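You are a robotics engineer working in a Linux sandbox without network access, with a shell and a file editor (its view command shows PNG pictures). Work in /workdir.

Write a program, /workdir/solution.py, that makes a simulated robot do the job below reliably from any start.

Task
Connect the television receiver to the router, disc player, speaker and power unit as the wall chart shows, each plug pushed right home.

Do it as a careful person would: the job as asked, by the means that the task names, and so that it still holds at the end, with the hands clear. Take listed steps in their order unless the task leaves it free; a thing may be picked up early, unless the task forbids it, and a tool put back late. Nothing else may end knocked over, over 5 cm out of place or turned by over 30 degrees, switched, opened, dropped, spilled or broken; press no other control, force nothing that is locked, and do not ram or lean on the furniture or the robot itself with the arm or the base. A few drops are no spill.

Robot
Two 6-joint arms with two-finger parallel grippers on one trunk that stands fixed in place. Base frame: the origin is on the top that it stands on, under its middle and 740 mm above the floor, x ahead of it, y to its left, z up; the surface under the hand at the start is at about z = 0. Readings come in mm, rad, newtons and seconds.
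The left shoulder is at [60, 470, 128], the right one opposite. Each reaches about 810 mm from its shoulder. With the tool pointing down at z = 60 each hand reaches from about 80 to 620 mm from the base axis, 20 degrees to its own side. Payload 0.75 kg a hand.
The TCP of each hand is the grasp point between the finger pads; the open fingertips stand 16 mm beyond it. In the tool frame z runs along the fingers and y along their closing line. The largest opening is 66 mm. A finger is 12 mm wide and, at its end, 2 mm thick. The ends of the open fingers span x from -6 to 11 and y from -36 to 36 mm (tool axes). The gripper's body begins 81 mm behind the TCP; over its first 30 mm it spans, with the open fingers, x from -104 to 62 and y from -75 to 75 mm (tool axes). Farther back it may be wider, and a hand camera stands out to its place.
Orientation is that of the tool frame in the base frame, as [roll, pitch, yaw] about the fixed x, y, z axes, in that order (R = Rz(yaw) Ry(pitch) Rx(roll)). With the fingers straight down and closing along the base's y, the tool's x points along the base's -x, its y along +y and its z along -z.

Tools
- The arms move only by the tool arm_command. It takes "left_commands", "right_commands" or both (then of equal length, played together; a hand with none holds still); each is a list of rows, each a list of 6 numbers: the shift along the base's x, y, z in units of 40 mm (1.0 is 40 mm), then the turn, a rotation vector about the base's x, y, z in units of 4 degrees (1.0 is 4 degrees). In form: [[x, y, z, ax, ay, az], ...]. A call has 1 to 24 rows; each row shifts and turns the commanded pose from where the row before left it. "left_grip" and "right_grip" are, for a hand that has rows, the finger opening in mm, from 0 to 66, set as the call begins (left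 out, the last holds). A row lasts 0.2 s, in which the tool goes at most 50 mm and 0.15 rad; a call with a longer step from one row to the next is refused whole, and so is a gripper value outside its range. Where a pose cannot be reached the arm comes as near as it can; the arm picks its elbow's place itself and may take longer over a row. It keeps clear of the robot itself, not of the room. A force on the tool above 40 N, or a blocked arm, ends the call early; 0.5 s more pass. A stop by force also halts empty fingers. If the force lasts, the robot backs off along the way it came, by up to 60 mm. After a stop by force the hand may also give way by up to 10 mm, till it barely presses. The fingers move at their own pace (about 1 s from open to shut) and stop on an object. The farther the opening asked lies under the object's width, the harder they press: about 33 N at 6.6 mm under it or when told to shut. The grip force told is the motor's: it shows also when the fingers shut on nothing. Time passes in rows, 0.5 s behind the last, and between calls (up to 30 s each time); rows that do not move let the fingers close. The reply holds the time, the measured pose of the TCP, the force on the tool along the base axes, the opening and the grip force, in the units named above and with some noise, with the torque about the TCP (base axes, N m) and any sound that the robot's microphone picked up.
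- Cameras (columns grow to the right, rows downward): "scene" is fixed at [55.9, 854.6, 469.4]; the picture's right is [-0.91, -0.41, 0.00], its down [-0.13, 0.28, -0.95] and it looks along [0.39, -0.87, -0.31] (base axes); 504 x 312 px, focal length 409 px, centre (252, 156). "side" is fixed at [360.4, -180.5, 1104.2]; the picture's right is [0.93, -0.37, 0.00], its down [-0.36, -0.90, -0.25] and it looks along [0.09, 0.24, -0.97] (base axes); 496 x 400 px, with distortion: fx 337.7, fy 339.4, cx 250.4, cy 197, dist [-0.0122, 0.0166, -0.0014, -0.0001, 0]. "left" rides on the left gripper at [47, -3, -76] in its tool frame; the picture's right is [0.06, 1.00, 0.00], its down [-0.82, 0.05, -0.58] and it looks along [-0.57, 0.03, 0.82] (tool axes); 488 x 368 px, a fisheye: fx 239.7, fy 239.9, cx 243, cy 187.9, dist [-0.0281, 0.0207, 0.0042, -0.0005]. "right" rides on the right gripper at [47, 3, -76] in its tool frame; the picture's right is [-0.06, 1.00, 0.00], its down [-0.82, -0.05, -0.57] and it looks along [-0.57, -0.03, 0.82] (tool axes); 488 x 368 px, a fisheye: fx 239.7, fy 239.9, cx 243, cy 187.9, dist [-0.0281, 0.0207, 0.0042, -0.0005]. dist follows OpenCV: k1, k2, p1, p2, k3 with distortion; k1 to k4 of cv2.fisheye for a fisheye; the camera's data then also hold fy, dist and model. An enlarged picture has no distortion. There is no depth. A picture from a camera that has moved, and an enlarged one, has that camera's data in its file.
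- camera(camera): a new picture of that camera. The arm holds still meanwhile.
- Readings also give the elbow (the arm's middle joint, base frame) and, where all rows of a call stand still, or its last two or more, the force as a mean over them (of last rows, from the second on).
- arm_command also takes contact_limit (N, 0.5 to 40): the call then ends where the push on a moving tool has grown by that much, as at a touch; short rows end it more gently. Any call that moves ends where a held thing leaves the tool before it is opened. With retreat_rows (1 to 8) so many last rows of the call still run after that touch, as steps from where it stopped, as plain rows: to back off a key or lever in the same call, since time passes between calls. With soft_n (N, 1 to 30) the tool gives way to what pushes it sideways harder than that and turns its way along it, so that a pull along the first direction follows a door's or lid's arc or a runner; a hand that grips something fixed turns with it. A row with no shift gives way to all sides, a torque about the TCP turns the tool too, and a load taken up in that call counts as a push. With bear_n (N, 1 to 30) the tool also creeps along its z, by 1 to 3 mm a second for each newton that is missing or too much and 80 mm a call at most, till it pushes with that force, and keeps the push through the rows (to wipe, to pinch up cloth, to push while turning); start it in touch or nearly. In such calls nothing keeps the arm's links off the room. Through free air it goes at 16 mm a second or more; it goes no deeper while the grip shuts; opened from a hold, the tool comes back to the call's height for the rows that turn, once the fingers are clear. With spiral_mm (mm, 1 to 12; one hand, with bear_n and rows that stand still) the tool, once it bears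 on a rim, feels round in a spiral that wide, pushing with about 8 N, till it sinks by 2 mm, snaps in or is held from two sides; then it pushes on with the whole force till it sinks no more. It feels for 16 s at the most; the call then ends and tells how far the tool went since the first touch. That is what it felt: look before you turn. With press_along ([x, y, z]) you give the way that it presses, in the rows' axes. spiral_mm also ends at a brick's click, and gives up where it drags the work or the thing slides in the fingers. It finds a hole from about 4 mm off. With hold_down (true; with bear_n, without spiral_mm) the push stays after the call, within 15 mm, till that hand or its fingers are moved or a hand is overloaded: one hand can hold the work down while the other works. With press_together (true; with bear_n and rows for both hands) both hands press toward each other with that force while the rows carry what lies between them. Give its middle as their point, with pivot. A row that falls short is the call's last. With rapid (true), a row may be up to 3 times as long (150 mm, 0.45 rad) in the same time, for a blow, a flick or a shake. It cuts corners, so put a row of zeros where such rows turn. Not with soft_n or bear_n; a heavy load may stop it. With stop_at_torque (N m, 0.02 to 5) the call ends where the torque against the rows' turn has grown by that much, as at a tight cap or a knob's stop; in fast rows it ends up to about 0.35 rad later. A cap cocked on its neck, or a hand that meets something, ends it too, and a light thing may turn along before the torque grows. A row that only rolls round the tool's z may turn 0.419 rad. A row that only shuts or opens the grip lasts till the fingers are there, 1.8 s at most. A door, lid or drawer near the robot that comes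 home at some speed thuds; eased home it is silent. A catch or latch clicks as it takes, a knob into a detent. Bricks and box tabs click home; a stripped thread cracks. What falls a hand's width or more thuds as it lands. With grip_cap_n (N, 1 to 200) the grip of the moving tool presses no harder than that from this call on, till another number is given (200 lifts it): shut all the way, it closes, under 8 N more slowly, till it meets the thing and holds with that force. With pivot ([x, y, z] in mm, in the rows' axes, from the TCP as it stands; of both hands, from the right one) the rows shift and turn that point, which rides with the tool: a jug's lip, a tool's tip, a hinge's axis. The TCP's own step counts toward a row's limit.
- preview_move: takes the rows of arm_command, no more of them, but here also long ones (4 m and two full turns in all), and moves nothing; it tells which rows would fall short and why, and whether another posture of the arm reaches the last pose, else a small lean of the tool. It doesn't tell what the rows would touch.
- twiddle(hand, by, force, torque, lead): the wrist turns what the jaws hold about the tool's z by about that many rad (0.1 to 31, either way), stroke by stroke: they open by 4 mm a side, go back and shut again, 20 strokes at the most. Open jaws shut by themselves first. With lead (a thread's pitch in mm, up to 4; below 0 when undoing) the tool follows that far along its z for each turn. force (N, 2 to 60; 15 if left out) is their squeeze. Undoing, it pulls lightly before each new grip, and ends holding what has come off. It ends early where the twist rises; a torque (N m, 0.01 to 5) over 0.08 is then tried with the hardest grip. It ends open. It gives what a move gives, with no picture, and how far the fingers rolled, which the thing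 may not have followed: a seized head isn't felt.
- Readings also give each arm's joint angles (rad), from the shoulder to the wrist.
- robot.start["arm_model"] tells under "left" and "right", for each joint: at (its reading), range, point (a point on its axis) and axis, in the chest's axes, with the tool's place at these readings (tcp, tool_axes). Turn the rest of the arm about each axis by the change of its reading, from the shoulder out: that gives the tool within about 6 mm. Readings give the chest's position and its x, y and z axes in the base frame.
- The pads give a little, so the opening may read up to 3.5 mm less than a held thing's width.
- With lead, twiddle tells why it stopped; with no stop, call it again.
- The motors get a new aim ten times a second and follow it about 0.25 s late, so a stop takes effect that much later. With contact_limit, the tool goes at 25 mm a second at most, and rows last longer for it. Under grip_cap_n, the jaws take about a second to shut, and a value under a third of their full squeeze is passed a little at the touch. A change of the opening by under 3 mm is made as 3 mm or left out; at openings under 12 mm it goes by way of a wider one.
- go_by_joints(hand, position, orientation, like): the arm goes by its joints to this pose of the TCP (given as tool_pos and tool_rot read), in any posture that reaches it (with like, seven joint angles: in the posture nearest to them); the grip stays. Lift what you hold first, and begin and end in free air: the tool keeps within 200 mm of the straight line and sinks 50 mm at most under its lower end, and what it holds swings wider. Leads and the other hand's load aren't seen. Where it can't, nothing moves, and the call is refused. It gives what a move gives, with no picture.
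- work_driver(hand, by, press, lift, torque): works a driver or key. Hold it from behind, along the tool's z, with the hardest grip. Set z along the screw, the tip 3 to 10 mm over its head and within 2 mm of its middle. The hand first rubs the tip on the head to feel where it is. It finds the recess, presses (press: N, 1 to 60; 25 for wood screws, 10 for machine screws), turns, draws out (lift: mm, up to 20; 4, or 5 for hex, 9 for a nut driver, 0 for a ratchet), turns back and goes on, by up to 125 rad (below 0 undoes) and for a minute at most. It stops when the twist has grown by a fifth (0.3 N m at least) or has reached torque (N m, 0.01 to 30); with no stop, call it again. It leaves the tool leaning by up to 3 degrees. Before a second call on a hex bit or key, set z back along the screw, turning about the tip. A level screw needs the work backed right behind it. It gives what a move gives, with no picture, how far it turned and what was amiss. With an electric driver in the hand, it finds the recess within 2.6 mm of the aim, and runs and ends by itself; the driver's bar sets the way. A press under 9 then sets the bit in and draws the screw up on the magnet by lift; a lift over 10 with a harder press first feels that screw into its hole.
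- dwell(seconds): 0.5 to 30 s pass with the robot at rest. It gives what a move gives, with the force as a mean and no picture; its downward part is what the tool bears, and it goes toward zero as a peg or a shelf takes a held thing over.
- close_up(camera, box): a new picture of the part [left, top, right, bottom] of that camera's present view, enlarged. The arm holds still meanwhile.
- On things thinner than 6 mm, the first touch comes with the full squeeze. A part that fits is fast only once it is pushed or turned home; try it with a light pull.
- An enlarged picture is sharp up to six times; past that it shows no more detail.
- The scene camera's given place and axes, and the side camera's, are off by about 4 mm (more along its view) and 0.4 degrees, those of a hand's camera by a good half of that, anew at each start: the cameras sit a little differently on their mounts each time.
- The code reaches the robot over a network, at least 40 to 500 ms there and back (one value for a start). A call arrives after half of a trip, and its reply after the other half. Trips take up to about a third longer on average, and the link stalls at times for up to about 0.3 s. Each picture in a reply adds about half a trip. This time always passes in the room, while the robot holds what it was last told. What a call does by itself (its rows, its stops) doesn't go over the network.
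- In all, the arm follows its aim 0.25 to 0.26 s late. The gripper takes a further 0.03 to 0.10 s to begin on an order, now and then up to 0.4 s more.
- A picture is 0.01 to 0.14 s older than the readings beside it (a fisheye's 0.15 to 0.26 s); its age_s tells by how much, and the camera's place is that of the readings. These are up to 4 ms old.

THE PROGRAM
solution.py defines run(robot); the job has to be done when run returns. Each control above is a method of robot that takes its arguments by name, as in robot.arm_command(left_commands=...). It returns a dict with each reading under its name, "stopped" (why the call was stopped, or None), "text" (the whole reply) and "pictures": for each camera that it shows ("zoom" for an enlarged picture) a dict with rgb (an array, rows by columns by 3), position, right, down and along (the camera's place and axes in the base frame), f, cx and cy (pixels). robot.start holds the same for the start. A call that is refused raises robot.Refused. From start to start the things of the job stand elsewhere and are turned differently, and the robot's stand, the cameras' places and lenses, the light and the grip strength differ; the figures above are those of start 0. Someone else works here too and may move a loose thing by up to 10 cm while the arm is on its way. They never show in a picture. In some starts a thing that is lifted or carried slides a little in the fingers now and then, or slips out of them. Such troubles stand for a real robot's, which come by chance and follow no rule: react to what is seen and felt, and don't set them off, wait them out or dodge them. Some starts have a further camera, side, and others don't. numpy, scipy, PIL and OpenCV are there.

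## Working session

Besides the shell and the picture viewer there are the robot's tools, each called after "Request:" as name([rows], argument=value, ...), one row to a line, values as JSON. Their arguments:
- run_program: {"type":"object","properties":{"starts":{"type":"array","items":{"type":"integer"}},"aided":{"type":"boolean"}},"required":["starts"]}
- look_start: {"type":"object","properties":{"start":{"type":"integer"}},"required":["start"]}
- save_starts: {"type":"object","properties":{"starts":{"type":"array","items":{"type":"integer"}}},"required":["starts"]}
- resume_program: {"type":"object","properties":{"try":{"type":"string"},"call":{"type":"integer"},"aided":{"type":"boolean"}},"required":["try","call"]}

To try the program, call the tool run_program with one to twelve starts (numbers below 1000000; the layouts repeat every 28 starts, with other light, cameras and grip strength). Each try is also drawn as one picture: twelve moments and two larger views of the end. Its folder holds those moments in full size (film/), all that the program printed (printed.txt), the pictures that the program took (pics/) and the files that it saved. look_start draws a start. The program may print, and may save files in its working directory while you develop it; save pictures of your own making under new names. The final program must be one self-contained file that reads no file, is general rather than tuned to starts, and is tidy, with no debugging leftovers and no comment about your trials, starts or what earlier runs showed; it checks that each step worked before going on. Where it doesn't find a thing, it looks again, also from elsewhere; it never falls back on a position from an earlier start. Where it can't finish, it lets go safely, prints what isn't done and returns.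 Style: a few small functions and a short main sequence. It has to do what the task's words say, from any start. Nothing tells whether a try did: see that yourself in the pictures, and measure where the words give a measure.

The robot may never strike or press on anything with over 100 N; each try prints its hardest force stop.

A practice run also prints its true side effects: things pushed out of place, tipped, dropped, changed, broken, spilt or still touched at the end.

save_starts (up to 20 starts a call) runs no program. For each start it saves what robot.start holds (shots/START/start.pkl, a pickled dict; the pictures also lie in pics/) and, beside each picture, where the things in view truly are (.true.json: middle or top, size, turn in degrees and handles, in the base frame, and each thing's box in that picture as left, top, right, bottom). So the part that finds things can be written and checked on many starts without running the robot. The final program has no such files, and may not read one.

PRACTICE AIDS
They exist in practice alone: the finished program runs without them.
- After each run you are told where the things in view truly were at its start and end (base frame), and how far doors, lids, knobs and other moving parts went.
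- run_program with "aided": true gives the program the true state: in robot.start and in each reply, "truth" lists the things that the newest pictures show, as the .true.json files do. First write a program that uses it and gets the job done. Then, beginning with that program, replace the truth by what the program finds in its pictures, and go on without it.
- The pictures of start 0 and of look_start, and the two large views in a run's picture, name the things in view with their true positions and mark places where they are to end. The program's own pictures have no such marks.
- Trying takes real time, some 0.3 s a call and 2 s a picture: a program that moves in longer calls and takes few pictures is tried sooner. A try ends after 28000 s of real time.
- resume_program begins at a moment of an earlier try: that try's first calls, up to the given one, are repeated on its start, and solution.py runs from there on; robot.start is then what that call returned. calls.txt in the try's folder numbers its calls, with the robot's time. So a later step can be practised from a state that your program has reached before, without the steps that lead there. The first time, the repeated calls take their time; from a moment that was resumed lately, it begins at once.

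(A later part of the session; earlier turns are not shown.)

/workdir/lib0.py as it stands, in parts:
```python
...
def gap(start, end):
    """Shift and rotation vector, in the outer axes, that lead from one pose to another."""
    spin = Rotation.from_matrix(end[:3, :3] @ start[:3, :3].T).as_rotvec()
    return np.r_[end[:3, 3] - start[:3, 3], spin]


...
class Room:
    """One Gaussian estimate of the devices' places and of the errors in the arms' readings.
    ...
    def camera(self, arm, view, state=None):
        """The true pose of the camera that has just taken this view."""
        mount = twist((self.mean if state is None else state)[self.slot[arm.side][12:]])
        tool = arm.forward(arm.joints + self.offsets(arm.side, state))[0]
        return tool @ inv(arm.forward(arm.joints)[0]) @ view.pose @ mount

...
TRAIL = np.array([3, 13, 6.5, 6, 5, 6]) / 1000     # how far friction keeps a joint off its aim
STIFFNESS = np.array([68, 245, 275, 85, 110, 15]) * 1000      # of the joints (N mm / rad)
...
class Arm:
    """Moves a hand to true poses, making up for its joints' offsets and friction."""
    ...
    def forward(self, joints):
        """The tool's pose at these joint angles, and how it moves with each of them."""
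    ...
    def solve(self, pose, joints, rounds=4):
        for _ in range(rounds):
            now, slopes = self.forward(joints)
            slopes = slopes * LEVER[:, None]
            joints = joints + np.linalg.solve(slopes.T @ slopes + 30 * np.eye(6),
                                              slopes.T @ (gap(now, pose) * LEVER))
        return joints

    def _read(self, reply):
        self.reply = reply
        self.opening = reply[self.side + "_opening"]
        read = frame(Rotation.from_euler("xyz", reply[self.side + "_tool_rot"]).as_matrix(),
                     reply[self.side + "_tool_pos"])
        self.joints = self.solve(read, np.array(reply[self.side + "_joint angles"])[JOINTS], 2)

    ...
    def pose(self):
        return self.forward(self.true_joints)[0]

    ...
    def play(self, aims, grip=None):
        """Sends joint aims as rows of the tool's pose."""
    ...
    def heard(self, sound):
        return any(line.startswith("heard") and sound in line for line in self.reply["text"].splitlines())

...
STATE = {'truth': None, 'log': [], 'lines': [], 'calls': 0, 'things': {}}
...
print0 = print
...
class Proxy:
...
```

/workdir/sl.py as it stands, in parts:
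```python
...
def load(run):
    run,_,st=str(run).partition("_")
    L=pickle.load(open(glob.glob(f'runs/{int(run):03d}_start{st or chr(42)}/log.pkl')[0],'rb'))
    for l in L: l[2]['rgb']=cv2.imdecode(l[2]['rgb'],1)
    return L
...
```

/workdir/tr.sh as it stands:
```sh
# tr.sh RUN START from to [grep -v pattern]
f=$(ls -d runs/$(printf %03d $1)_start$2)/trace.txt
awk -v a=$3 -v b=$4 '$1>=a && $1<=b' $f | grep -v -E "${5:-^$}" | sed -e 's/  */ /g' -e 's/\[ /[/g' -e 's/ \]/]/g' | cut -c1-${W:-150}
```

View /workdir/v/lay.png

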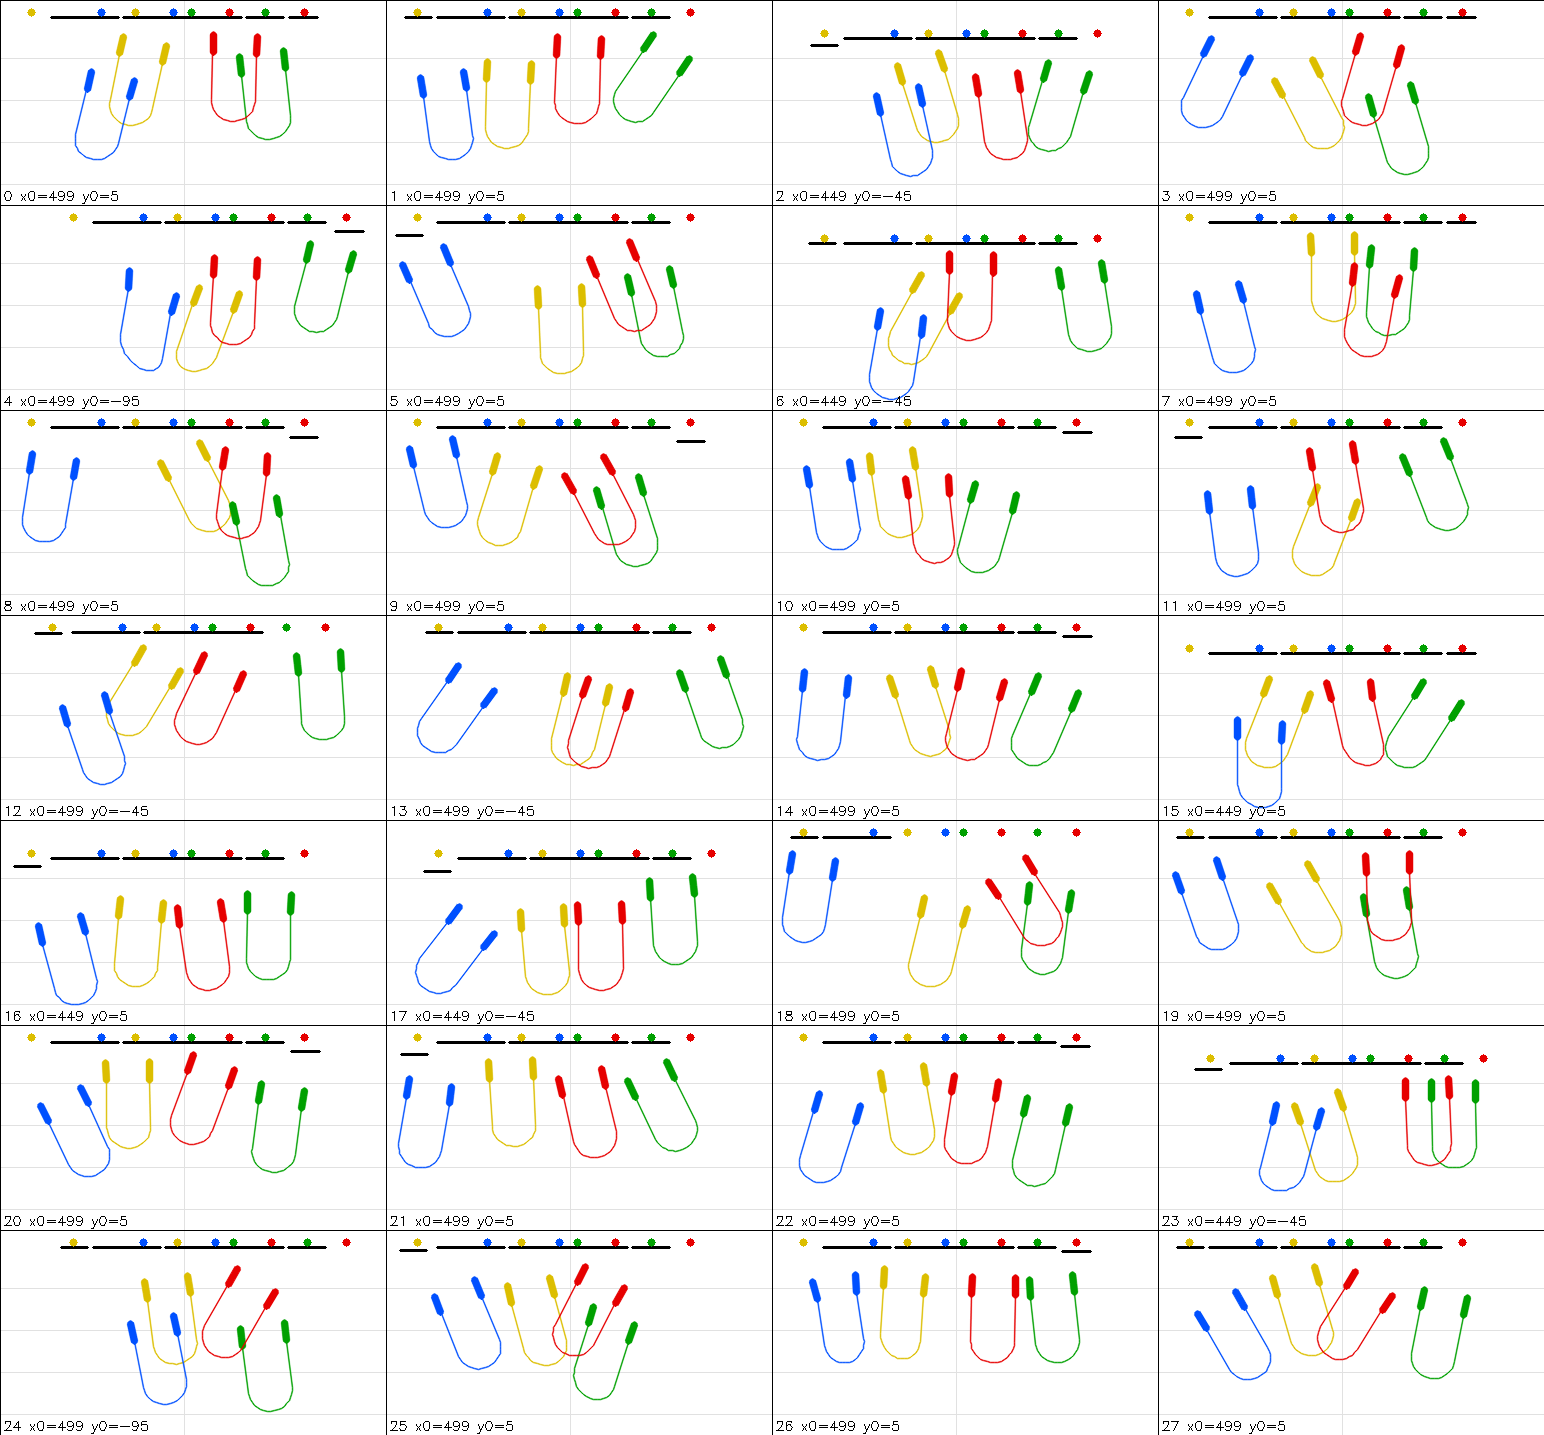

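```bash
cd /workdir; for r in "18 1" "18 0" "17 1"; do echo "== $r"; sh tr.sh $r 0 2000 | grep -E "PLAN|trying|relay|standing|!" | cut -c1-110; done; sh tr.sh 18 1 0 2000 | grep -E "PLAN|push" | awk '/AUDIO OUT/{p=1} p' | head -50 | cut -c1-100; head -5 runs/018_start1/calls.txt
```

```text
== 18 1
 23 PLAN network ('receiver', 'NETWORK') left [40] [382. 96.] -2
 59 standing out -0.5171667408236544
 62 PLAN network ('router', 'NETWORK') left [40] [387. 203.] 6
 95 standing out -1.1777981782054212
 99 PLAN video ('receiver', 'VIDEO IN') left [40] [364. 255.] 8
 108 relay video crowded
 109 ! heard: thud
 109 ! stopped in row 14 (left hand): the held thing left the tool; the commanded pose is now the measured one
 109 trying again: the left arm stopped: stopped in row 14 (left hand): the held thing left the tool; the comm
 113 PLAN video ('receiver', 'VIDEO IN') left [40] [421. 7.] -34
 122 relay video crowded
 133 PLAN video ('receiver', 'VIDEO IN') left [40] [371. 104.] -2
 209 standing out 0.927719470887439
 212 PLAN video ('disc player', 'VIDEO OUT') left [40] [340. 310.] 72
 247 standing out 0.5962143681813359
 252 PLAN audio ('receiver', 'AUDIO OUT') right [40] [446. -192.] -34
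 291 standing out 6.538373711606937
 317 standing out 5.396242035992884
 342 standing out 5.3084258589687465
 394 PLAN audio ('speaker', 'AUDIO IN') right [40] [386. -277.] -56
 435 standing out -0.5247573241280747
 465 trying again: no loose audio plug is seen
 495 trying again: no loose audio plug is seen
 526 trying again: no loose audio plug is seen
 556 trying again: no loose audio plug is seen
 586 trying again: no loose audio plug is seen
 616 trying again: no loose audio plug is seen
 620 PLAN power ('power unit', 'POWER') right [40] [434. -72.] 0
 671 standing out 1.2643221930183586
 674 PLAN power ('receiver', 'POWER') right [40] [426. -26.] 48
 713 standing out 5.157612464451461
 738 standing out 5.867261620369106
 763 standing out 5.894423177720682
 815 trying again: no loose power plug is seen
 844 trying again: no loose power plug is seen
 874 trying again: no loose power plug is seen
 904 trying again: no loose power plug is seen
 925 trying again: there is no way to grip the power plug
 954 trying again: no loose power plug is seen
== 18 0
 23 PLAN network ('router', 'NETWORK') left [40] [446. 146.] -11
 69 standing out 0.29856863076145146
 73 PLAN network ('receiver', 'NETWORK') left [34] [399. 77.] -60
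 111 standing out -0.2888608498615213
 115 PLAN video ('receiver', 'VIDEO IN') left [40] [403. 200.] 20
 149 standing out 1.7649048085580716
 153 PLAN video ('disc player', 'VIDEO OUT') left [40] [381. 248.] 47
 188 standing out -0.09988220200671094
 193 PLAN audio ('speaker', 'AUDIO IN') right [40] [408. -237.] 7
 225 standing out 0.13865584911758333
 228 PLAN audio ('receiver', 'AUDIO OUT') right [40] [406. -113.] 9
 263 standing out 0.07940731367386888
 269 PLAN power ('receiver', 'POWER') right [40] [451. -68.] -1
 303 standing out -0.048058055007572875
 306 PLAN power ('power unit', 'POWER') right [40] [448. -173.] 3
 317 relay power crowded
 328 PLAN power ('power unit', 'POWER') right [40] [381. -320.] -34
 352 trying again: the power unit isn't seen
 356 PLAN power ('power unit', 'POWER') right [40] [372. -314.] -23
 375 ! right hand out of reach, approached as far as the arm can: row 13 (row 13: joint 6 at its end (1 is at 
 377 ! right hand out of reach, approached as far as the arm can: row 10 (row 10: joint 5 at its end (1 is at 
 377 ! heard: pop
 378 ! right hand out of reach, approached as far as the arm can: row 20 (row 20: joint 5 at its end (1 is at 
 379 ! right hand out of reach, approached as far as the arm can: row 1 (row 1: joint 5 at its end (1 is at th
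 381 ! right hand out of reach, approached as far as the arm can: row 4 (row 4: joint 4, 5 at its end (1 is at
 382 ! right hand out of reach, approached as far as the arm can: row 1 (row 1: joint 4, 5 at its end (1 is at
 383 ! right hand out of reach, approached as far as the arm can: row 13 (row 13: the arm is stretched; short 
 384 ! right hand out of reach, approached as far as the arm can: row 15 (row 15: joint 5 at its end (1 is at 
 385 ! right hand out of reach, approached as far as the arm can: row 1 (row 1: joint 5 at its end (1 is at th
 386 ! right hand out of reach, approached as far as the arm can: row 5 (row 5: joint 4 at its end (1 is at th
 387 ! right hand out of reach, approached as far as the arm can: row 1 (row 1: joint 4 at its end (1 is at th
 388 ! right hand out of reach, approached as far as the arm can: row 8 (row 8: joint 4 at its end (1 is at th
 389 ! right hand out of reach, approached as far as the arm can: row 1 (row 1: joint 4 at its end (1 is at th
 390 ! right hand out of reach, approached as far as the arm can: row 1 (row 1: joint 4 at its end (1 is at th
 391 ! right hand out of reach, approached as far as the arm can: row 1 (row 1: joint 4 at its end (1 is at th
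 393 ! right hand out of reach, approached as far as the arm can: row 3 (row 3: joint 4 at its end (1 is at th
 394 ! right hand out of reach, approached as far as the arm can: row 5 (row 5: joint 4 at its end (1 is at th
 395 ! right hand out of reach, approached as far as the arm can: row 1 (row 1: joint 2, 4 at its end (1 is at
 395 ! stopped in row 2 (right hand): the force on the tool passed its limit at 55 N (the readings are from af
 397 ! right hand out of reach, approached as far as the arm can: row 2 (row 2: joint 4, 5 at its end (1 is at
 407 ! right hand out of reach, approached as far as the arm can: row 1 (row 1: the arm would meet the robot's
 409 trying again: the right arm stopped: stopped in row 2 (right hand): the force on the tool passed its limi
 411 ! right hand out of reach, approached as far as the arm can: row 1 (row 1: the arm is stretched; short by
 414 ! right hand out of reach, approached as far as the arm can: row 12 (row 12: joint 5 at its end (1 is at 
 416 trying again: there is no way to grip the power plug
 432 PLAN power ('power unit', 'POWER') right [0, 0] [195. -376.] 35
 439 ! right hand out of reach, approached as far as the arm can: row 3 (row 3: joint 6 at its end (1 is at th
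 440 ! right hand out of reach, approached as far as the arm can: row 4 (row 4: joint 4, 6 at its end (1 is at
 441 ! right hand out of reach, approached as far as the arm can: row 2 (row 2: joint 6 at its end (1 is at th
 442 ! right hand out of reach, approached as far as the arm can: row 3 (row 3: joint 6 at its end (1 is at th
 443 ! right hand out of reach, approached as far as the arm can: row 2 (row 2: joint 6 at its end (1 is at th
 444 ! right hand out of reach, approached as far as the arm can: row 4 (row 4: the arm would meet the robot's
 445 ! right hand out of reach, approached as far as the arm can: row 5 (row 5: joint 6 at its end (1 is at th
 446 ! right hand out of reach, approached as far as the arm can: row 6 (row 6: joint 6 at its end (1 is at th
 447 ! right hand out of reach, approached as far as the arm can: row 11 (row 11: joint 6 at its end (1 is at 
 448 ! right hand out of reach, approached as far as the arm can: row 1 (row 1: joint 6 at its end (1 is at th
 449 ! right hand out of reach, approached as far as the arm can: row 10 (row 10: the arm is stretched; short 
 451 ! right hand out of reach, approached as far as the arm can: row 2 (row 2: joint 5 at its end (1 is at th
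 452 ! right hand out of reach, approached as far as the arm can: row 1 (row 1: joint 5 at its end (1 is at th
 455 ! right hand out of reach, approached as far as the arm can: row 18 (row 18: joint 6 at its end (1 is at 
 456 trying again: the fingers haven't got the power plug alone
 457 ! right hand out of reach, approached as far as the arm can: row 3 (row 3: joint 6 at its end (1 is at th
 458 ! right hand out of reach, approached as far as the arm can: row 7 (row 7: joint 5 at its end (1 is at th
 459 ! right hand out of reach, approached as far as the arm can: row 10 (row 10: the arm can't take that pose
 461 ! right hand out of reach, approached as far as the arm can: row 1 (row 1: the arm can't take that pose f
 462 ! right hand out of reach, approached as far as the arm can: row 1 (row 1: the arm can't take that pose f
 464 ! right hand out of reach, approached as far as the arm can: row 4 (row 4: joint 5 at its end (1 is at th
 465 ! right hand out of reach, approached as far as the arm can: row 2 (row 2: joint 5 at its end (1 is at th
 466 ! right hand out of reach, approached as far as the arm can: row 7 (row 7: the arm can't take that pose f
 468 trying again: the right arm can't reach [270. -330. 250.]
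 469 trying again: the right arm can't reach [327. -234. 250.]
== 17 1
 24 PLAN network ('receiver', 'NETWORK') left [40] [381. 96.] -2
 40 trying again: the receiver isn't seen
 45 PLAN network ('receiver', 'NETWORK') left [40] [361. 118.] 2
 61 trying again: the receiver isn't seen
 66 PLAN network ('receiver', 'NETWORK') left [40] [362. 119.] 2
 83 trying again: the receiver isn't seen
 88 PLAN network ('receiver', 'NETWORK') left [40] [362. 120.] 3
 104 trying again: the receiver isn't seen
 109 PLAN network ('receiver', 'NETWORK') left [40] [362. 119.] 3
 125 trying again: the receiver isn't seen
 130 PLAN network ('receiver', 'NETWORK') left [40] [364. 120.] 3
 146 trying again: the receiver isn't seen
 151 PLAN network ('receiver', 'NETWORK') left [40] [363. 121.] 3
 167 trying again: the receiver isn't seen
 172 PLAN network ('receiver', 'NETWORK') left [40] [360. 120.] 2
 190 trying again: the receiver isn't seen
 195 PLAN video ('disc player', 'VIDEO OUT') left [40] [349. 358.] 8
 234 PLAN video ('receiver', 'VIDEO IN') left [40] [405. 223.] 14
 263 ! stopped in row 4 (left hand): the arm was blocked; the commanded pose is now the measured one
 265 ! heard: pop
 269 trying again: the left arm stopped: stopped in row 4 (left hand): the arm was blocked; the commanded pose
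 273 PLAN video ('receiver', 'VIDEO IN') left [40] [382. 16.] -16
 281 trying again: the fingers haven't got the video plug alone
 285 PLAN video ('receiver', 'VIDEO IN') left [40] [379. 14.] -16
 293 trying again: the fingers haven't got the video plug alone
 297 PLAN video ('receiver', 'VIDEO IN') left [40] [375. 10.] -18
 336 PLAN audio ('speaker', 'AUDIO IN') right [40] [388. -279.] -34
 369 trying again: the speaker isn't seen
 378 PLAN audio ('speaker', 'AUDIO IN') right [40] [370. -200.] -7
 394 trying again: the speaker isn't seen
 399 PLAN audio ('speaker', 'AUDIO IN') right [40] [366. -197.] -5
 415 trying again: the speaker isn't seen
 424 PLAN audio ('speaker', 'AUDIO IN') right [40] [367. -197.] -6
 440 trying again: the speaker isn't seen
 445 PLAN audio ('speaker', 'AUDIO IN') right [40] [365. -193.] -2
 461 trying again: the speaker isn't seen
 466 PLAN audio ('speaker', 'AUDIO IN') right [40] [364. -194.] -3
 482 trying again: the speaker isn't seen
 487 PLAN audio ('speaker', 'AUDIO IN') right [40] [364. -192.] -1
 503 trying again: the speaker isn't seen
 508 PLAN audio ('speaker', 'AUDIO IN') right [40] [366. -197.] -4
 524 trying again: the speaker isn't seen
 532 PLAN power ('receiver', 'POWER') right [40] [441. 22.] -2
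 550 trying again: the receiver isn't seen
 559 PLAN power ('receiver', 'POWER') right [40] [428. -71.] 1
 575 trying again: the receiver isn't seen
 580 PLAN power ('receiver', 'POWER') right [40] [364. -94.] 2
 596 trying again: the receiver isn't seen
 601 PLAN power ('receiver', 'POWER') right [40] [364. -96.] 0
 617 trying again: the receiver isn't seen
 622 PLAN power ('receiver', 'POWER') right [40] [362. -97.] -1
 639 trying again: the receiver isn't seen
 644 PLAN power ('receiver', 'POWER') right [40] [363. -95.] 0
 661 trying again: the receiver isn't seen
 666 PLAN power ('receiver', 'POWER') right [40] [363. -94.] 1
 682 trying again: the receiver isn't seen
 687 PLAN power ('receiver', 'POWER') right [40] [364. -95.] 0
 705 trying again: the receiver isn't seen
 252 PLAN audio ('receiver', 'AUDIO OUT') right [40] [446. -192.] -34
 274 push 0 [-2.6 0.2 0.] [-8.5, -9.7, 3.5] 
 275 push 3 [-0.3 0.1 -0.5] [-6.2, -3.6, 1.2] 
 276 push 3 [0.4 -0. -0.5] [-9.6, -10.9, -0.3] 
 277 push 6 [0.9 -0.3 -0.4] [-11.3, -7.2, 0.0] 
 278 push 9 [3.3 -0.5 -0.3] [-10.4, -1.1, 1.6] 
 279 push 9 [3.6 -0.6 -0.3] [-17.3, -10.7, 1.5] 
 280 push 12 [4.1 -0.6 -0.2] [-18.6, -10.6, 0.9] 
 281 push 15 [4.6 -0.9 -0.1] [-22.8, -9.8, 1.6] 
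 282 push 18 [5. -0.9 -0.1] [-23.1, -8.6, 1.7] 
 283 push 21 [5.1 -0.8 -0.1] [-23.6, -8.4, 2.0] 
 284 push 24 [5.2 -0.9 -0.1] [-24.4, -7.9, 1.1] 
 285 push 27 [5.3 -0.9 0.1] [-23.0, -7.6, 2.4] 
 286 push 30 [5.4 -0.9 0.1] [-21.8, -6.5, 2.1] 
 302 push 0 [6.3 -0.4 1.8] [-7.9, -10.7, 3.2] 
 303 push 3 [6.3 -0.6 1.7] [-13.1, -12.9, 5.2] 
 304 push 6 [6.4 -0.8 1.6] [-10.2, -4.8, 5.9] 
 305 push 9 [6.4 -1. 1.5] [-18.7, -12.3, 5.9] 
 306 push 12 [6.4 -1. 1.3] [-22.0, -12.8, 7.5] 
 307 push 15 [6.5 -1.1 1.3] [-24.3, -10.1, 6.0] 
 308 push 18 [6.5 -1.2 1.1] [-22.2, -4.5, 8.5] 
 309 push 21 [6.5 -1.2 1.1] [-22.7, -5.5, 7.8] 
 310 push 24 [6.5 -1.2 1.1] [-22.7, -4.3, 6.8] 
 311 push 27 [6.5 -1.2 1.] [-23.5, -4.3, 8.4] 
 312 push 30 [6.6 -1.2 1.] [-23.1, -4.8, 7.5] 
 327 push 0 [6.6 0.3 1.6] [-7.5, -10.6, 3.2] 
 328 push 3 [6.7 -0.2 1.1] [-8.1, -2.5, 5.3] 
 329 push 6 [6.7 -0.5 1.2] [-16.4, -11.8, 5.4] 
 330 push 9 [6.8 -0.6 0.9] [-17.6, -8.9, 6.0] 
 331 push 12 [6.9 -0.8 0.9] [-20.3, -8.0, 8.3] 
 332 push 15 [7. -0.8 0.7] [-22.3, -7.9, 6.3] 
 333 push 18 [7.2 -1. 0.7] [-23.3, -3.9, 8.1] 
 334 push 21 [7.2 -1. 0.6] [-23.9, -4.7, 7.4] 
 335 push 24 [7.3 -1.1 0.5] [-23.8, -4.8, 7.6] 
 336 push 27 [7.3 -1. 0.5] [-24.2, -4.5, 7.2] 
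 337 push 30 [7.4 -1.1 0.4] [-23.7, -4.6, 7.0] 
 353 push 0 [6.6 0.2 0.3] [-6.6, -3.3, 8.1] 
 354 push 3 [6.7 -0. 0.] [-6.9, 0.4, 9.1] 
 355 push 6 [6.7 -0.2 0.] [-10.7, -3.2, 5.4] 
 356 push 9 [6.7 -0.3 -0.1] [-16.2, -6.2, 6.3] 
 357 push 12 [6.4 -0.4 0.1] [-18.1, -3.8, 7.8] 
 358 push 15 [6.4 -0.5 -0.] [-18.5, 1.2, 9.2] 
 359 push 18 [6.4 -0.7 -0.] [-25.1, -9.2, 5.5] 
 360 push 21 [6.5 -0.6 -0.] [-25.9, -8.6, 4.9] 
 361 push 24 [6.5 -0.7 -0.] [-25.2, -7.9, 5.3] 
 362 push 27 [6.5 -0.7 -0.] [-25.8, -9.2, 5.7] 
 363 push 30 [6.6 -0.7 -0.1] [-25.0, -5.9, 5.2] 
 394 PLAN audio ('speaker', 'AUDIO IN') right [40] [386. -277.] -56
 419 push 0 [-2.6 0.5 -2.1] [-11.1, -8.5, 2.7] 
 420 push 3 [0.1 0.2 -1.3] [-7.9, -5.0, 0.6] 
1 3.3 s arm_command
2 7.1 s arm_command
3 7.4 s close_up
4 15.8 s arm_command
5 16.1 s close_up
```

```bash
cd /workdir; sed -n 284,290p runs/018_start1/calls.txt; cat > e1.py <<'EOF'

def short(r): return ' | '.join(l[:230] for l in r['text'].split('\n') if not l.startswith(('left','chest','t:','right_joint','right_elbow','right_open','right_grasp','right_wrist')))
def run(robot):
    print0(short(robot.start))
    Z=[[0]*6]
    for k in range(2):
        r=robot.arm_command(right_commands=Z*24, bear_n=20+8*k, press_along=[1,0,0])
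        print0('bear', r['t'], short(r))
EOF
cat lib0.py e1.py > solution.py
```

```text
284 522.3 s arm_command
285 524.1 s arm_command
286 525.8 s arm_command
287 527.2 s arm_command
288 529.4 s arm_command
289 531.7 s arm_command
290 531.9 s close_up
```

Request:
resume_program(try="018_start1", call=287, aided=true)

```text
start 1: the program ran to its end; ended at 531 s after 2 calls; force stops 2, the hardest at 44 N; side effects: audio lead a is still touched; picture: runs/019_start1/film.png
truly, at the start (base frame, mm): network lead middle [256.0, 151.0, 3.0]; network plug middle [374.0, 199.0, 7.0], turned -92.0 degrees; network plug middle [370.0, 95.0, 7.0], turned -92.0 degrees; video lead middle [230.0, 287.0, 3.0]; video plug middle [336.0, 355.0, 6.0], turned -82.0 degrees; video plug middle [351.0, 252.0, 6.0], turned -82.0 degrees; audio lead middle [315.0, -164.0, 3.0]; audio plug middle [441.0, -186.0, 6.0], turned -124.0 degrees; audio plug middle [383.0, -272.0, 6.0], turned -124.0 degrees; power lead middle [316.0, -16.0, 3.0]; power plug middle [432.0, 33.0, 7.0], turned -92.0 degrees; power plug middle [429.0, -72.0, 7.0], turned -92.0 degrees; speaker middle [574.0, -192.0, 85.0], turned -90.0 degrees; disc player middle [574.0, 238.0, 43.0], turned -90.0 degrees; router middle [574.0, 362.0, 80.0], turned -90.0 degrees; receiver middle [574.0, 5.0, 45.0], turned -90.0 degrees
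truly, at the end (base frame, mm): network lead middle [388.0, 238.0, 22.0]; network plug middle [486.0, 362.0, 45.0], turned -89.0 degrees; network plug middle [486.0, 118.0, 45.0], turned -90.0 degrees; video lead middle [376.0, 113.0, 22.0]; video plug middle [483.0, 198.0, 45.0], turned -90.0 degrees; video plug middle [483.0, 29.0, 45.0], turned -90.0 degrees; audio lead middle [344.0, -99.0, 13.0]; audio plug middle [482.0, -15.0, 44.0], turned -94.0 degrees; audio plug middle [383.0, -269.0, 6.0], turned -145.0 degrees; power lead middle [316.0, -16.0, 3.0]; power plug middle [432.0, 37.0, 7.0], turned -87.0 degrees; power plug middle [429.0, -72.0, 7.0], turned -92.0 degrees; receiver middle [575.0, 5.0, 45.0], turned -90.0 degrees; speaker middle [574.0, -192.0, 85.0], turned -90.0 degrees; disc player middle [574.0, 238.0, 43.0], turned -90.0 degrees; power unit middle [530.0, -284.0, 45.0], turned -90.0 degrees
right_tool_pos: [463.1, -10.8, 56.3] | right_tool_rot: [-3.107, 0.744, -3.086] | right_ft_force: [-1.7, -1.2, -1.2] | right joints allow a turn about the tool's z of: [1.571, -4.363]
bear 528.9 right_tool_pos: [463.9, -9.3, 55.8] | right_tool_rot: [-3.103, 0.726, -3.113] | right_ft_force: [2.1, 7.2, 2.7] | right_mean force: [-14.4, -15.91, 1.97] | right joints allow a turn about the tool's z of: [1.571, -4.363] | stops so far: 1, the hardest at 40 N | stopped in row 5 (right hand): the force on the tool passed its limit at 40 N (the readings are from after the stop); the commanded pose is now the measured one
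bear 530.6 right_tool_pos: [464.4, -8.8, 55.9] | right_tool_rot: [-3.08, 0.707, -3.117] | right_ft_force: [2.0, 6.4, 5.1] | right_mean force: [-12.22, -13.34, 3.93] | right joints allow a turn about the tool's z of: [1.571, -4.363] | stops so far: 2, the hardest at 44 N | stopped in row 5 (right hand): the force on the tool passed its limit at 44 N (the readings are from after the stop); the commanded pose is now the measured one
```

```bash
cd /workdir; cat > ehead.py <<'EOF'

class Fake:
    def __init__(s, start): s.start = start
def attach(robot, start, side):
    arm = Arm(Fake(pickle.load(open(f'/workdir/shots/{start}/start.pkl','rb'))), side, Room())
    arm.robot = Proxy(robot); arm._read(robot.start); arm.aim = arm.joints
    return arm
def plugtruth(arm, name):
    r = arm.robot.camera(camera=arm.side)
    t = max((t for t in STATE['truth'] if t['name'] == name + ' plug'), key=lambda t: t['centre'][2])
    return t['centre'], t['yaw'], t['tilt']
def state(arm): return f"{arm.pose[:3,3].round(1)} {np.degrees(Rotation.from_matrix(arm.pose[:3,:3]).as_euler('xyz')).round(1)} F {arm.reply[arm.side+'_ft_force']} T {arm.reply[arm.side+'_wrist_torque']} {'SNAP'*arm.heard('snap')}"
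EOF
cat > e1.py <<'EOF'
def run(robot):
    arm = attach(robot, 1, 'right')
    print0(state(arm), plugtruth(arm, 'audio'))
    arm.sag = np.zeros(6)
    way = np.array([1., 0, 0])
    for F in (8, 12, 15, 15, 15):
        J = arm.forward(arm.joints)[1]
        base = arm.joints + F * (way @ J[:3]) / STIFFNESS + np.array([0.003, 0, 0, 0, 0, 0]) + SAG
        aims = [arm.aim + p * (base - arm.aim) for p in (.5, 1)]
        for k in range(20):
            a = 2 * np.pi * k
            aims.append(base + np.array([0, 0.02 * np.sin(a / 10), 0.011 * np.sin(a / 6.67), 0, 0, 0]))
        arm.play(aims + [base])
        print0(F, state(arm), plugtruth(arm, 'audio'))
        if arm.heard('snap'): break
SAG = np.zeros(6)
EOF
cat lib0.py ehead.py e1.py > solution.py
```

```text
(no output)
```

Request:
resume_program(try="018_start1", call=287, aided=true)

```text
start 1: the program ran to its end; ended at 545 s after 7 calls; force stops 0; side effects: audio lead a is still touched; picture: runs/020_start1/film.png
truly, at the start (base frame, mm): network lead middle [256.0, 151.0, 3.0]; network plug middle [374.0, 199.0, 7.0], turned -92.0 degrees; network plug middle [370.0, 95.0, 7.0], turned -92.0 degrees; video lead middle [230.0, 287.0, 3.0]; video plug middle [336.0, 355.0, 6.0], turned -82.0 degrees; video plug middle [351.0, 252.0, 6.0], turned -82.0 degrees; audio lead middle [315.0, -164.0, 3.0]; audio plug middle [441.0, -186.0, 6.0], turned -124.0 degrees; audio plug middle [383.0, -272.0, 6.0], turned -124.0 degrees; power lead middle [316.0, -16.0, 3.0]; power plug middle [432.0, 33.0, 7.0], turned -92.0 degrees; power plug middle [429.0, -72.0, 7.0], turned -92.0 degrees; speaker middle [574.0, -192.0, 85.0], turned -90.0 degrees; disc player middle [574.0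, 238.0, 43.0], turned -90.0 degrees; router middle [574.0, 362.0, 80.0], turned -90.0 degrees; receiver middle [574.0, 5.0, 45.0], turned -90.0 degrees
truly, at the end (base frame, mm): network lead middle [388.0, 238.0, 22.0]; network plug middle [486.0, 362.0, 45.0], turned -89.0 degrees; network plug middle [486.0, 118.0, 45.0], turned -90.0 degrees; video lead middle [376.0, 113.0, 22.0]; video plug middle [483.0, 198.0, 45.0], turned -90.0 degrees; video plug middle [483.0, 29.0, 45.0], turned -90.0 degrees; audio lead middle [346.0, -100.0, 14.0]; audio plug middle [486.0, -17.0, 45.0], turned -91.0 degrees; audio plug middle [383.0, -269.0, 6.0], turned -145.0 degrees; power lead middle [316.0, -16.0, 3.0]; power plug middle [432.0, 37.0, 7.0], turned -87.0 degrees; power plug middle [429.0, -72.0, 7.0], turned -92.0 degrees; receiver middle [575.0, 5.0, 45.0], turned -90.0 degrees; speaker middle [574.0, -192.0, 85.0], turned -90.0 degrees; power unit middle [530.0, -284.0, 45.0], turned -90.0 degrees; disc player middle [574.0, 238.0, 43.0], turned -90.0 degrees
[463.1 -10.8  56.3] [-178.    42.6 -176.8] F [-1.7, -1.2, -1.2] T [0.13, 0.07, 0.13]  ([482.0, -17.0, 44.0], -91.0, 92)
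8 [463.2 -11.   56.6] [-178.5   42.7 -177.5] F [-6.1, 3.2, -0.9] T [0.08, 0.13, -0.01]  ([482.0, -16.0, 44.0], -91.0, 92)
12 [463.7 -11.2  57.4] [-178.7   42.8 -178. ] F [-13.6, -1.7, 0.0] T [0.0, 0.14, -0.04]  ([482.0, -16.0, 45.0], -91.0, 90)
15 [467.6 -11.7  57.4] [-179.    43.1 -177.9] F [-6.2, 10.0, -2.9] T [0.02, 0.24, 0.1] SNAP ([486.0, -17.0, 45.0], -91.0, 90)
```

```bash
cd /workdir; sh tr.sh 18 1 700 713 | grep push | tail -3; cat > e1.py <<'EOF'
def run(robot):
    arm = attach(robot, 1, 'right')
    print0(state(arm), plugtruth(arm, 'power'))
    way = np.array([1., 0, 0])
    for F in (12, 15, 17, 19, 21, 23, 25, 27, 29):
        J = arm.forward(arm.joints)[1]
        base = arm.joints + F * (way @ J[:3]) / STIFFNESS + np.array([0.003, 0, 0, 0, 0, 0])
        aims = [arm.aim + p * (base - arm.aim) for p in (.5, 1)]
        for k in range(20):
            a = 2 * np.pi * k
            aims.append(base + np.array([0, 0.02 * np.sin(a / 10), 0.011 * np.sin(a / 6.67), 0, 0, 0]))
        try: arm.play(aims + [base])
        except Trouble as t: print0(t); break
        print0(F, round(norm(gap(arm.pose, arm.forward(arm.aim)[0])[:3])), state(arm), plugtruth(arm, 'power'))
EOF
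cat lib0.py ehead.py e1.py > solution.py
```

```text
 706 push 24 [4.6 -0.9 -1.] [-31.0, -5.9, 1.8] 
 707 push 27 [4.7 -0.9 -1.1] [-31.6, -5.8, 1.4] 
 708 push 30 [4.8 -0.9 -1.1] [-32.1, -6.5, 2.6] 
```

Request:
resume_program(try="018_start1", call=709, aided=true)

```text
start 1: the program ran to its end; ended at 1280 s after 14 calls; force stops 0; side effects: power lead a is still touched; picture: runs/021_start1/film.png
truly, at the start (base frame, mm): network lead middle [256.0, 151.0, 3.0]; network plug middle [374.0, 199.0, 7.0], turned -92.0 degrees; network plug middle [370.0, 95.0, 7.0], turned -92.0 degrees; video lead middle [230.0, 287.0, 3.0]; video plug middle [336.0, 355.0, 6.0], turned -82.0 degrees; video plug middle [351.0, 252.0, 6.0], turned -82.0 degrees; audio lead middle [315.0, -164.0, 3.0]; audio plug middle [441.0, -186.0, 6.0], turned -124.0 degrees; audio plug middle [383.0, -272.0, 6.0], turned -124.0 degrees; power lead middle [316.0, -16.0, 3.0]; power plug middle [432.0, 33.0, 7.0], turned -92.0 degrees; power plug middle [429.0, -72.0, 7.0], turned -92.0 degrees; speaker middle [574.0, -192.0, 85.0], turned -90.0 degrees; disc player middle [574.0, 238.0, 43.0], turned -90.0 degrees; router middle [574.0, 362.0, 80.0], turned -90.0 degrees; receiver middle [574.0, 5.0, 45.0], turned -90.0 degrees
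truly, at the end (base frame, mm): network lead middle [388.0, 238.0, 22.0]; network plug middle [486.0, 362.0, 45.0], turned -89.0 degrees; network plug middle [486.0, 118.0, 45.0], turned -90.0 degrees; video lead middle [376.0, 113.0, 22.0]; video plug middle [483.0, 198.0, 45.0], turned -90.0 degrees; video plug middle [484.0, 28.0, 44.0], turned -91.0 degrees; audio lead middle [375.0, -106.0, 22.0]; audio plug middle [481.0, -17.0, 45.0], turned -89.0 degrees; audio plug middle [487.0, -192.0, 45.0], turned -90.0 degrees; power lead middle [378.0, -191.0, 22.0]; power plug middle [485.0, -107.0, 45.0], turned -91.0 degrees; power plug middle [484.0, -283.0, 44.0], turned -90.0 degrees; speaker middle [575.0, -192.0, 85.0], turned -90.0 degrees; receiver middle [575.0, 5.0, 45.0], turned -90.0 degrees; power unit middle [575.0, -283.0, 45.0], turned -90.0 degrees; copper-ended battery middle [295.0, 475.0, 13.0], turned -90.0 degrees
[ 469.8 -101.    55.9] [ 179.8   39.6 -178.1] F [0.7, 2.4, -2.2] T [-0.01, 0.04, 0.06]  ([484.0, -283.0, 44.0], -90.0, 92)
12 35 [ 469.9 -101.4   56.1] [ 179.8   39.6 -178.5] F [-13.0, 1.3, -0.9] T [-0.22, 0.13, -0.15]  ([484.0, -283.0, 44.0], -90.0, 92)
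15 45 [ 469.9 -101.5   56.2] [ 179.9   39.5 -178.7] F [-15.7, 0.1, -1.6] T [-0.01, 0.23, 0.09]  ([484.0, -283.0, 44.0], -90.0, 92)
17 51 [ 470.1 -101.5   56.5] [ 179.7   39.5 -179.2] F [-18.0, 0.6, -1.3] T [-0.11, 0.33, -0.15]  ([484.0, -283.0, 44.0], -90.0, 92)
19 57 [ 470.2 -101.6   56.6] [ 179.7   39.4 -179.3] F [-21.0, -2.0, -4.0] T [0.03, 0.2, 0.21]  ([484.0, -283.0, 44.0], -90.0, 92)
21 63 [ 470.4 -101.4   56.6] [ 179.5   39.4 -179.8] F [-20.0, 4.0, 1.5] T [-0.16, 0.4, -0.23]  ([484.0, -283.0, 44.0], -90.0, 92)
23 66 [ 474.4 -102.2   58.6] [ 179.5   39.7 -179.8] F [-21.7, 1.1, -1.6] T [0.02, 0.27, 0.14] SNAP ([485.0, -107.0, 45.0], -91.0, 90)
! stopped in row 5 (right hand): the arm was blocked; the commanded pose is now the measured one
the right arm stopped: stopped in row 5 (right hand): the arm was blocked; the commanded pose is now the measured one
```

```bash
cd /workdir; cat > e1.py <<'EOF'
def run(robot):
    arm = attach(robot, 1, 'right')
    way = np.array([1., 0, 0])
    J = arm.forward(arm.joints)[1]; q = arm.joints
    def aim(F): return q + F * (way @ J[:3]) / STIFFNESS + np.array([0.003, 0, 0, 0, 0, 0])
    def go(Fs):
        t = arm.reply['t']
        try: arm.play([aim(F) for F in Fs])
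        except Trouble as e: print0(e)
        print0(Fs, round(arm.reply['t'] - t, 1), round(norm(gap(arm.pose, arm.forward(aim(max(Fs)))[0])[:3])), state(arm), arm.reply.get('right_mean force'))
    go([8, 15, 15]); go([20, 30, 15, 15]); go([20, 30, 30, 15, 15]); go([20, 30, 30, 30, 15, 15]); go([15, 20, 22, 22, 22, 22, 22, 22]); go([23]*8); go([24]*8); go([25]*8);  go([26]*8)
EOF
cat lib0.py ehead.py e1.py > solution.py
```

```text
(no output)
```

Request:
resume_program(try="018_start1", call=709)

```text
start 1: the program ran to its end; ended at 1260 s after 9 calls; force stops 0; side effects: power lead a is still touched; picture: runs/022_start1/film.png
truly, at the start (base frame, mm): network lead middle [256.0, 151.0, 3.0]; network plug middle [374.0, 199.0, 7.0], turned -92.0 degrees; network plug middle [370.0, 95.0, 7.0], turned -92.0 degrees; video lead middle [230.0, 287.0, 3.0]; video plug middle [336.0, 355.0, 6.0], turned -82.0 degrees; video plug middle [351.0, 252.0, 6.0], turned -82.0 degrees; audio lead middle [315.0, -164.0, 3.0]; audio plug middle [441.0, -186.0, 6.0], turned -124.0 degrees; audio plug middle [383.0, -272.0, 6.0], turned -124.0 degrees; power lead middle [316.0, -16.0, 3.0]; power plug middle [432.0, 33.0, 7.0], turned -92.0 degrees; power plug middle [429.0, -72.0, 7.0], turned -92.0 degrees; speaker middle [574.0, -192.0, 85.0], turned -90.0 degrees; disc player middle [574.0, 238.0, 43.0], turned -90.0 degrees; router middle [574.0, 362.0, 80.0], turned -90.0 degrees; receiver middle [574.0, 5.0, 45.0], turned -90.0 degrees
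truly, at the end (base frame, mm): network lead middle [388.0, 238.0, 22.0]; network plug middle [486.0, 362.0, 45.0], turned -89.0 degrees; network plug middle [486.0, 118.0, 45.0], turned -90.0 degrees; video lead middle [376.0, 113.0, 22.0]; video plug middle [483.0, 198.0, 45.0], turned -90.0 degrees; video plug middle [484.0, 28.0, 44.0], turned -91.0 degrees; audio lead middle [375.0, -105.0, 22.0]; audio plug middle [481.0, -17.0, 45.0], turned -89.0 degrees; audio plug middle [487.0, -192.0, 45.0], turned -90.0 degrees; power lead middle [375.0, -193.0, 19.0]; power plug middle [481.0, -107.0, 43.0], turned -90.0 degrees; power plug middle [484.0, -283.0, 44.0], turned -90.0 degrees; speaker middle [575.0, -192.0, 85.0], turned -90.0 degrees; receiver middle [575.0, 6.0, 45.0], turned -90.0 degrees; power unit middle [575.0, -283.0, 45.0], turned -90.0 degrees; copper-ended battery middle [295.0, 475.0, 13.0], turned -90.0 degrees
[8, 15, 15] 1.6 44 [ 470.  -101.8   55.8] [ 179.9   39.6 -178.1] F [-15.2, -1.1, -2.1] T [0.09, 0.01, 0.19]  None
[20, 30, 15, 15] 1.7 91 [ 470.  -101.8   55.9] [ 179.6   39.6 -178.5] F [-15.1, 0.9, -1.5] T [0.09, 0.22, 0.02]  None
! stopped in row 4 (right hand): the arm was blocked; the commanded pose is now the measured one
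the right arm stopped: stopped in row 4 (right hand): the arm was blocked; the commanded pose is now the measured one
[20, 30, 30, 15, 15] 1.6 91 [ 470.  -101.3   55.8] [ 179.7   39.5 -178.3] F [1.2, 1.1, -0.2] T [0.07, -0.04, 0.11]  None
! stopped in row 5 (right hand): the arm was blocked; the commanded pose is now the measured one
the right arm stopped: stopped in row 5 (right hand): the arm was blocked; the commanded pose is now the measured one
[20, 30, 30, 30, 15, 15] 1.7 91 [ 470.  -101.3   55.7] [ 179.7   39.7 -178.3] F [1.1, 0.3, 0.5] T [0.09, -0.08, 0.11]  None
[15, 20, 22, 22, 22, 22, 22, 22] 2.3 65 [ 470.1 -102.1   55.7] [ 179.6   39.6 -178.4] F [-24.1, -0.7, 4.1] T [-0.03, 0.32, -0.06]  [-24.58, -1.96, 2.91]
[23, 23, 23, 23, 23, 23, 23, 23] 2.4 68 [ 470.2 -102.2   55.8] [ 179.5   39.6 -178.4] F [-25.7, -0.8, 1.8] T [-0.19, 0.19, -0.05]  [-25.25, -0.94, 2.19]
[24, 24, 24, 24, 24, 24, 24, 24] 2.4 72 [ 470.2 -102.2   55.8] [ 179.5   39.5 -178.5] F [-24.6, -0.8, 0.7] T [-0.13, 0.18, 0.03]  [-24.78, -0.35, 0.56]
! stopped in row 4 (right hand): the arm was blocked; the commanded pose is now the measured one
the right arm stopped: stopped in row 4 (right hand): the arm was blocked; the commanded pose is now the measured one
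[25, 25, 25, 25, 25, 25, 25, 25] 1.4 75 [ 470.1 -101.3   55.7] [ 179.5   39.5 -178.4] F [1.2, 0.9, 1.3] T [0.04, -0.03, 0.11]  [-24.02, -0.12, 0.94]
! stopped in row 6 (right hand): the arm was blocked; the commanded pose is now the measured one
the right arm stopped: stopped in row 6 (right hand): the arm was blocked; the commanded pose is now the measured one
[26, 26, 26, 26, 26, 26, 26, 26] 1.8 78 [ 470.1 -101.4   55.6] [ 179.5   39.6 -178.3] F [0.5, -0.3, 1.3] T [0.05, -0.07, 0.09]  [-19.44, 6.57, -0.23]
```

```bash
cd /workdir; cat > e1.py <<'EOF'
def run(robot):
    arm = attach(robot, 1, 'right')
    way = np.array([1., 0, 0])
    for F in (9, 12, 14, 16, 18, 20, 22):
        J = arm.forward(arm.joints)[1]
        base = arm.joints + F * (way @ J[:3]) / STIFFNESS + np.array([0.003, 0, 0, 0, 0, 0])
        for part in range(4):
            aims = []
            for k in range(5*part, 5*part+5):
                a = 2 * np.pi * k
                aims.append(base + np.array([0, 0.03 * np.sin(a / 10), 0.016 * np.sin(a / 6.67), 0, 0, 0]))
            arm.play(aims[:3]); z1 = arm.pose[:3,3].round(1); s = arm.heard('snap')
            arm.play(aims[3:]); s = s or arm.heard('snap')
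            if part < 2 or s: print0(F, z1, state(arm)[:70], 'SNAP' * s)
            if s: return
EOF
cat lib0.py ehead.py e1.py > solution.py
```

```text
(no output)
```

Request:
resume_program(try="018_start1", call=709)

```text
start 1: the program ran to its end; ended at 1315 s after 56 calls; force stops 0; side effects: power lead a is still touched; picture: runs/023_start1/film.png
truly, at the start (base frame, mm): network lead middle [256.0, 151.0, 3.0]; network plug middle [374.0, 199.0, 7.0], turned -92.0 degrees; network plug middle [370.0, 95.0, 7.0], turned -92.0 degrees; video lead middle [230.0, 287.0, 3.0]; video plug middle [336.0, 355.0, 6.0], turned -82.0 degrees; video plug middle [351.0, 252.0, 6.0], turned -82.0 degrees; audio lead middle [315.0, -164.0, 3.0]; audio plug middle [441.0, -186.0, 6.0], turned -124.0 degrees; audio plug middle [383.0, -272.0, 6.0], turned -124.0 degrees; power lead middle [316.0, -16.0, 3.0]; power plug middle [432.0, 33.0, 7.0], turned -92.0 degrees; power plug middle [429.0, -72.0, 7.0], turned -92.0 degrees; speaker middle [574.0, -192.0, 85.0], turned -90.0 degrees; disc player middle [574.0, 238.0, 43.0], turned -90.0 degrees; router middle [574.0, 362.0, 80.0], turned -90.0 degrees; receiver middle [574.0, 5.0, 45.0], turned -90.0 degrees
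truly, at the end (base frame, mm): network lead middle [388.0, 238.0, 22.0]; network plug middle [486.0, 362.0, 45.0], turned -89.0 degrees; network plug middle [486.0, 118.0, 45.0], turned -91.0 degrees; video lead middle [376.0, 113.0, 22.0]; video plug middle [483.0, 198.0, 45.0], turned -90.0 degrees; video plug middle [484.0, 28.0, 44.0], turned -91.0 degrees; audio lead middle [375.0, -105.0, 22.0]; audio plug middle [481.0, -17.0, 45.0], turned -89.0 degrees; audio plug middle [487.0, -192.0, 45.0], turned -90.0 degrees; power lead middle [376.0, -192.0, 18.0]; power plug middle [480.0, -106.0, 41.0], turned -91.0 degrees; power plug middle [484.0, -283.0, 44.0], turned -90.0 degrees; speaker middle [575.0, -192.0, 85.0], turned -90.0 degrees; receiver middle [575.0, 5.0, 45.0], turned -90.0 degrees; power unit middle [575.0, -283.0, 45.0], turned -90.0 degrees; copper-ended battery middle [295.0, 475.0, 13.0], turned -90.0 degrees
9 [ 469.9 -101.6   55.1] [ 469.9 -101.6   55.1] [-179.6   39.8 -177.8] F [-16.1, -7.4, 2.3] T [ 
9 [ 470.  -101.6   55.6] [ 469.9 -101.9   55.4] [ 179.9   39.7 -177.7] F [-0.9, 7.4, -6.4] T [0 
12 [ 469.9 -101.6   54.4] [ 470.  -101.6   54.7] [-179.4   39.7 -177.6] F [-18.3, -6.8, 1.7] T [ 
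12 [ 470.  -101.5   55.1] [ 469.9 -101.7   55. ] [ 180.    39.6 -177.9] F [-2.7, 11.4, -4.6] T [ 
14 [ 469.8 -101.6   55.1] [ 469.9 -101.6   55.3] [-179.7   39.4 -178.3] F [-19.0, -6.9, 1.0] T [ 
14 [ 469.9 -101.6   55.6] [ 469.8 -101.8   55.5] [ 179.8   39.5 -178.3] F [0.5, 13.8, -7.6] T [0 
16 [ 470.  -101.4   54.6] [ 470.  -101.4   54.6] [-179.5   39.5 -178.3] F [-22.7, -6.2, 3.2] T [ 
16 [ 470.  -101.4   54.9] [ 470.  -101.5   54.8] [-180.    39.5 -178.6] F [-4.7, 12.6, -9.1] T [ 
18 [ 470.1 -101.5   54.6] [ 470.2 -101.5   55. ] [-179.8   39.4 -178.9] F [-22.2, -6.4, 1.8] T [ 
18 [ 470.4 -101.3   55.5] [ 470.4 -101.4   55.3] [ 179.7   39.1 -179.4] F [-8.9, 12.4, -3.8] T [ 
20 [ 470.2 -101.3   54.5] [ 470.3 -101.1   54.6] [ 179.9   39.3 -179.8] F [-30.1, -9.6, 4.4] T [ 
20 [ 470.3 -101.1   55. ] [ 470.3 -101.2   54.9] [179.5  39.2 179.9] F [-8.2, 12.0, -6.1] T [-0. 
22 [ 470.7 -101.1   53.9] [ 470.8 -101.1   54.1] [179.7  39.2 179.9] F [-30.4, -7.0, 4.2] T [-0. 
22 [ 470.8 -101.    54.4] [ 470.7 -101.1   54.2] [ 179.5   39.4 -180. ] F [-12.6, 11.1, -4.5] T
```

```bash
cd /workdir; sed -i "s/key=lambda t: t\['centre'\]\[2\])/key=lambda t: -norm(t['centre'] - arm.pose[:3, 3]))/" ehead.py; cat > e1.py <<'EOF'
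def run(robot):
    arm = attach(robot, 1, 'right')
    def go(fx, fz, n=3):
        J = arm.forward(arm.joints)[1]
        rate = np.linalg.solve(J, [0, 0, np.sign(fz), 0, 0, 0])
        lead = np.where(abs(rate) > 0.0003, np.sign(rate) * TRAIL, 0)
        base = arm.joints + (np.array([fx, 0, fz]) @ J[:3]) / STIFFNESS + lead
        arm.play([(arm.aim + base) / 2] + [base] * n)
        s = state(arm)
        print0(fx, fz, s[:s.index('T')], 'SNAP' * arm.heard('snap'), plugtruth(arm, 'power'))
    for fz in (0, 2, 4, 6, 8, -2, -4, -6, -8, 4, 6): go(0, fz)
    for fx in (10, 14, 17, 20, 22): go(fx, 0)
EOF
cat lib0.py ehead.py e1.py > solution.py
```

```text
(no output)
```

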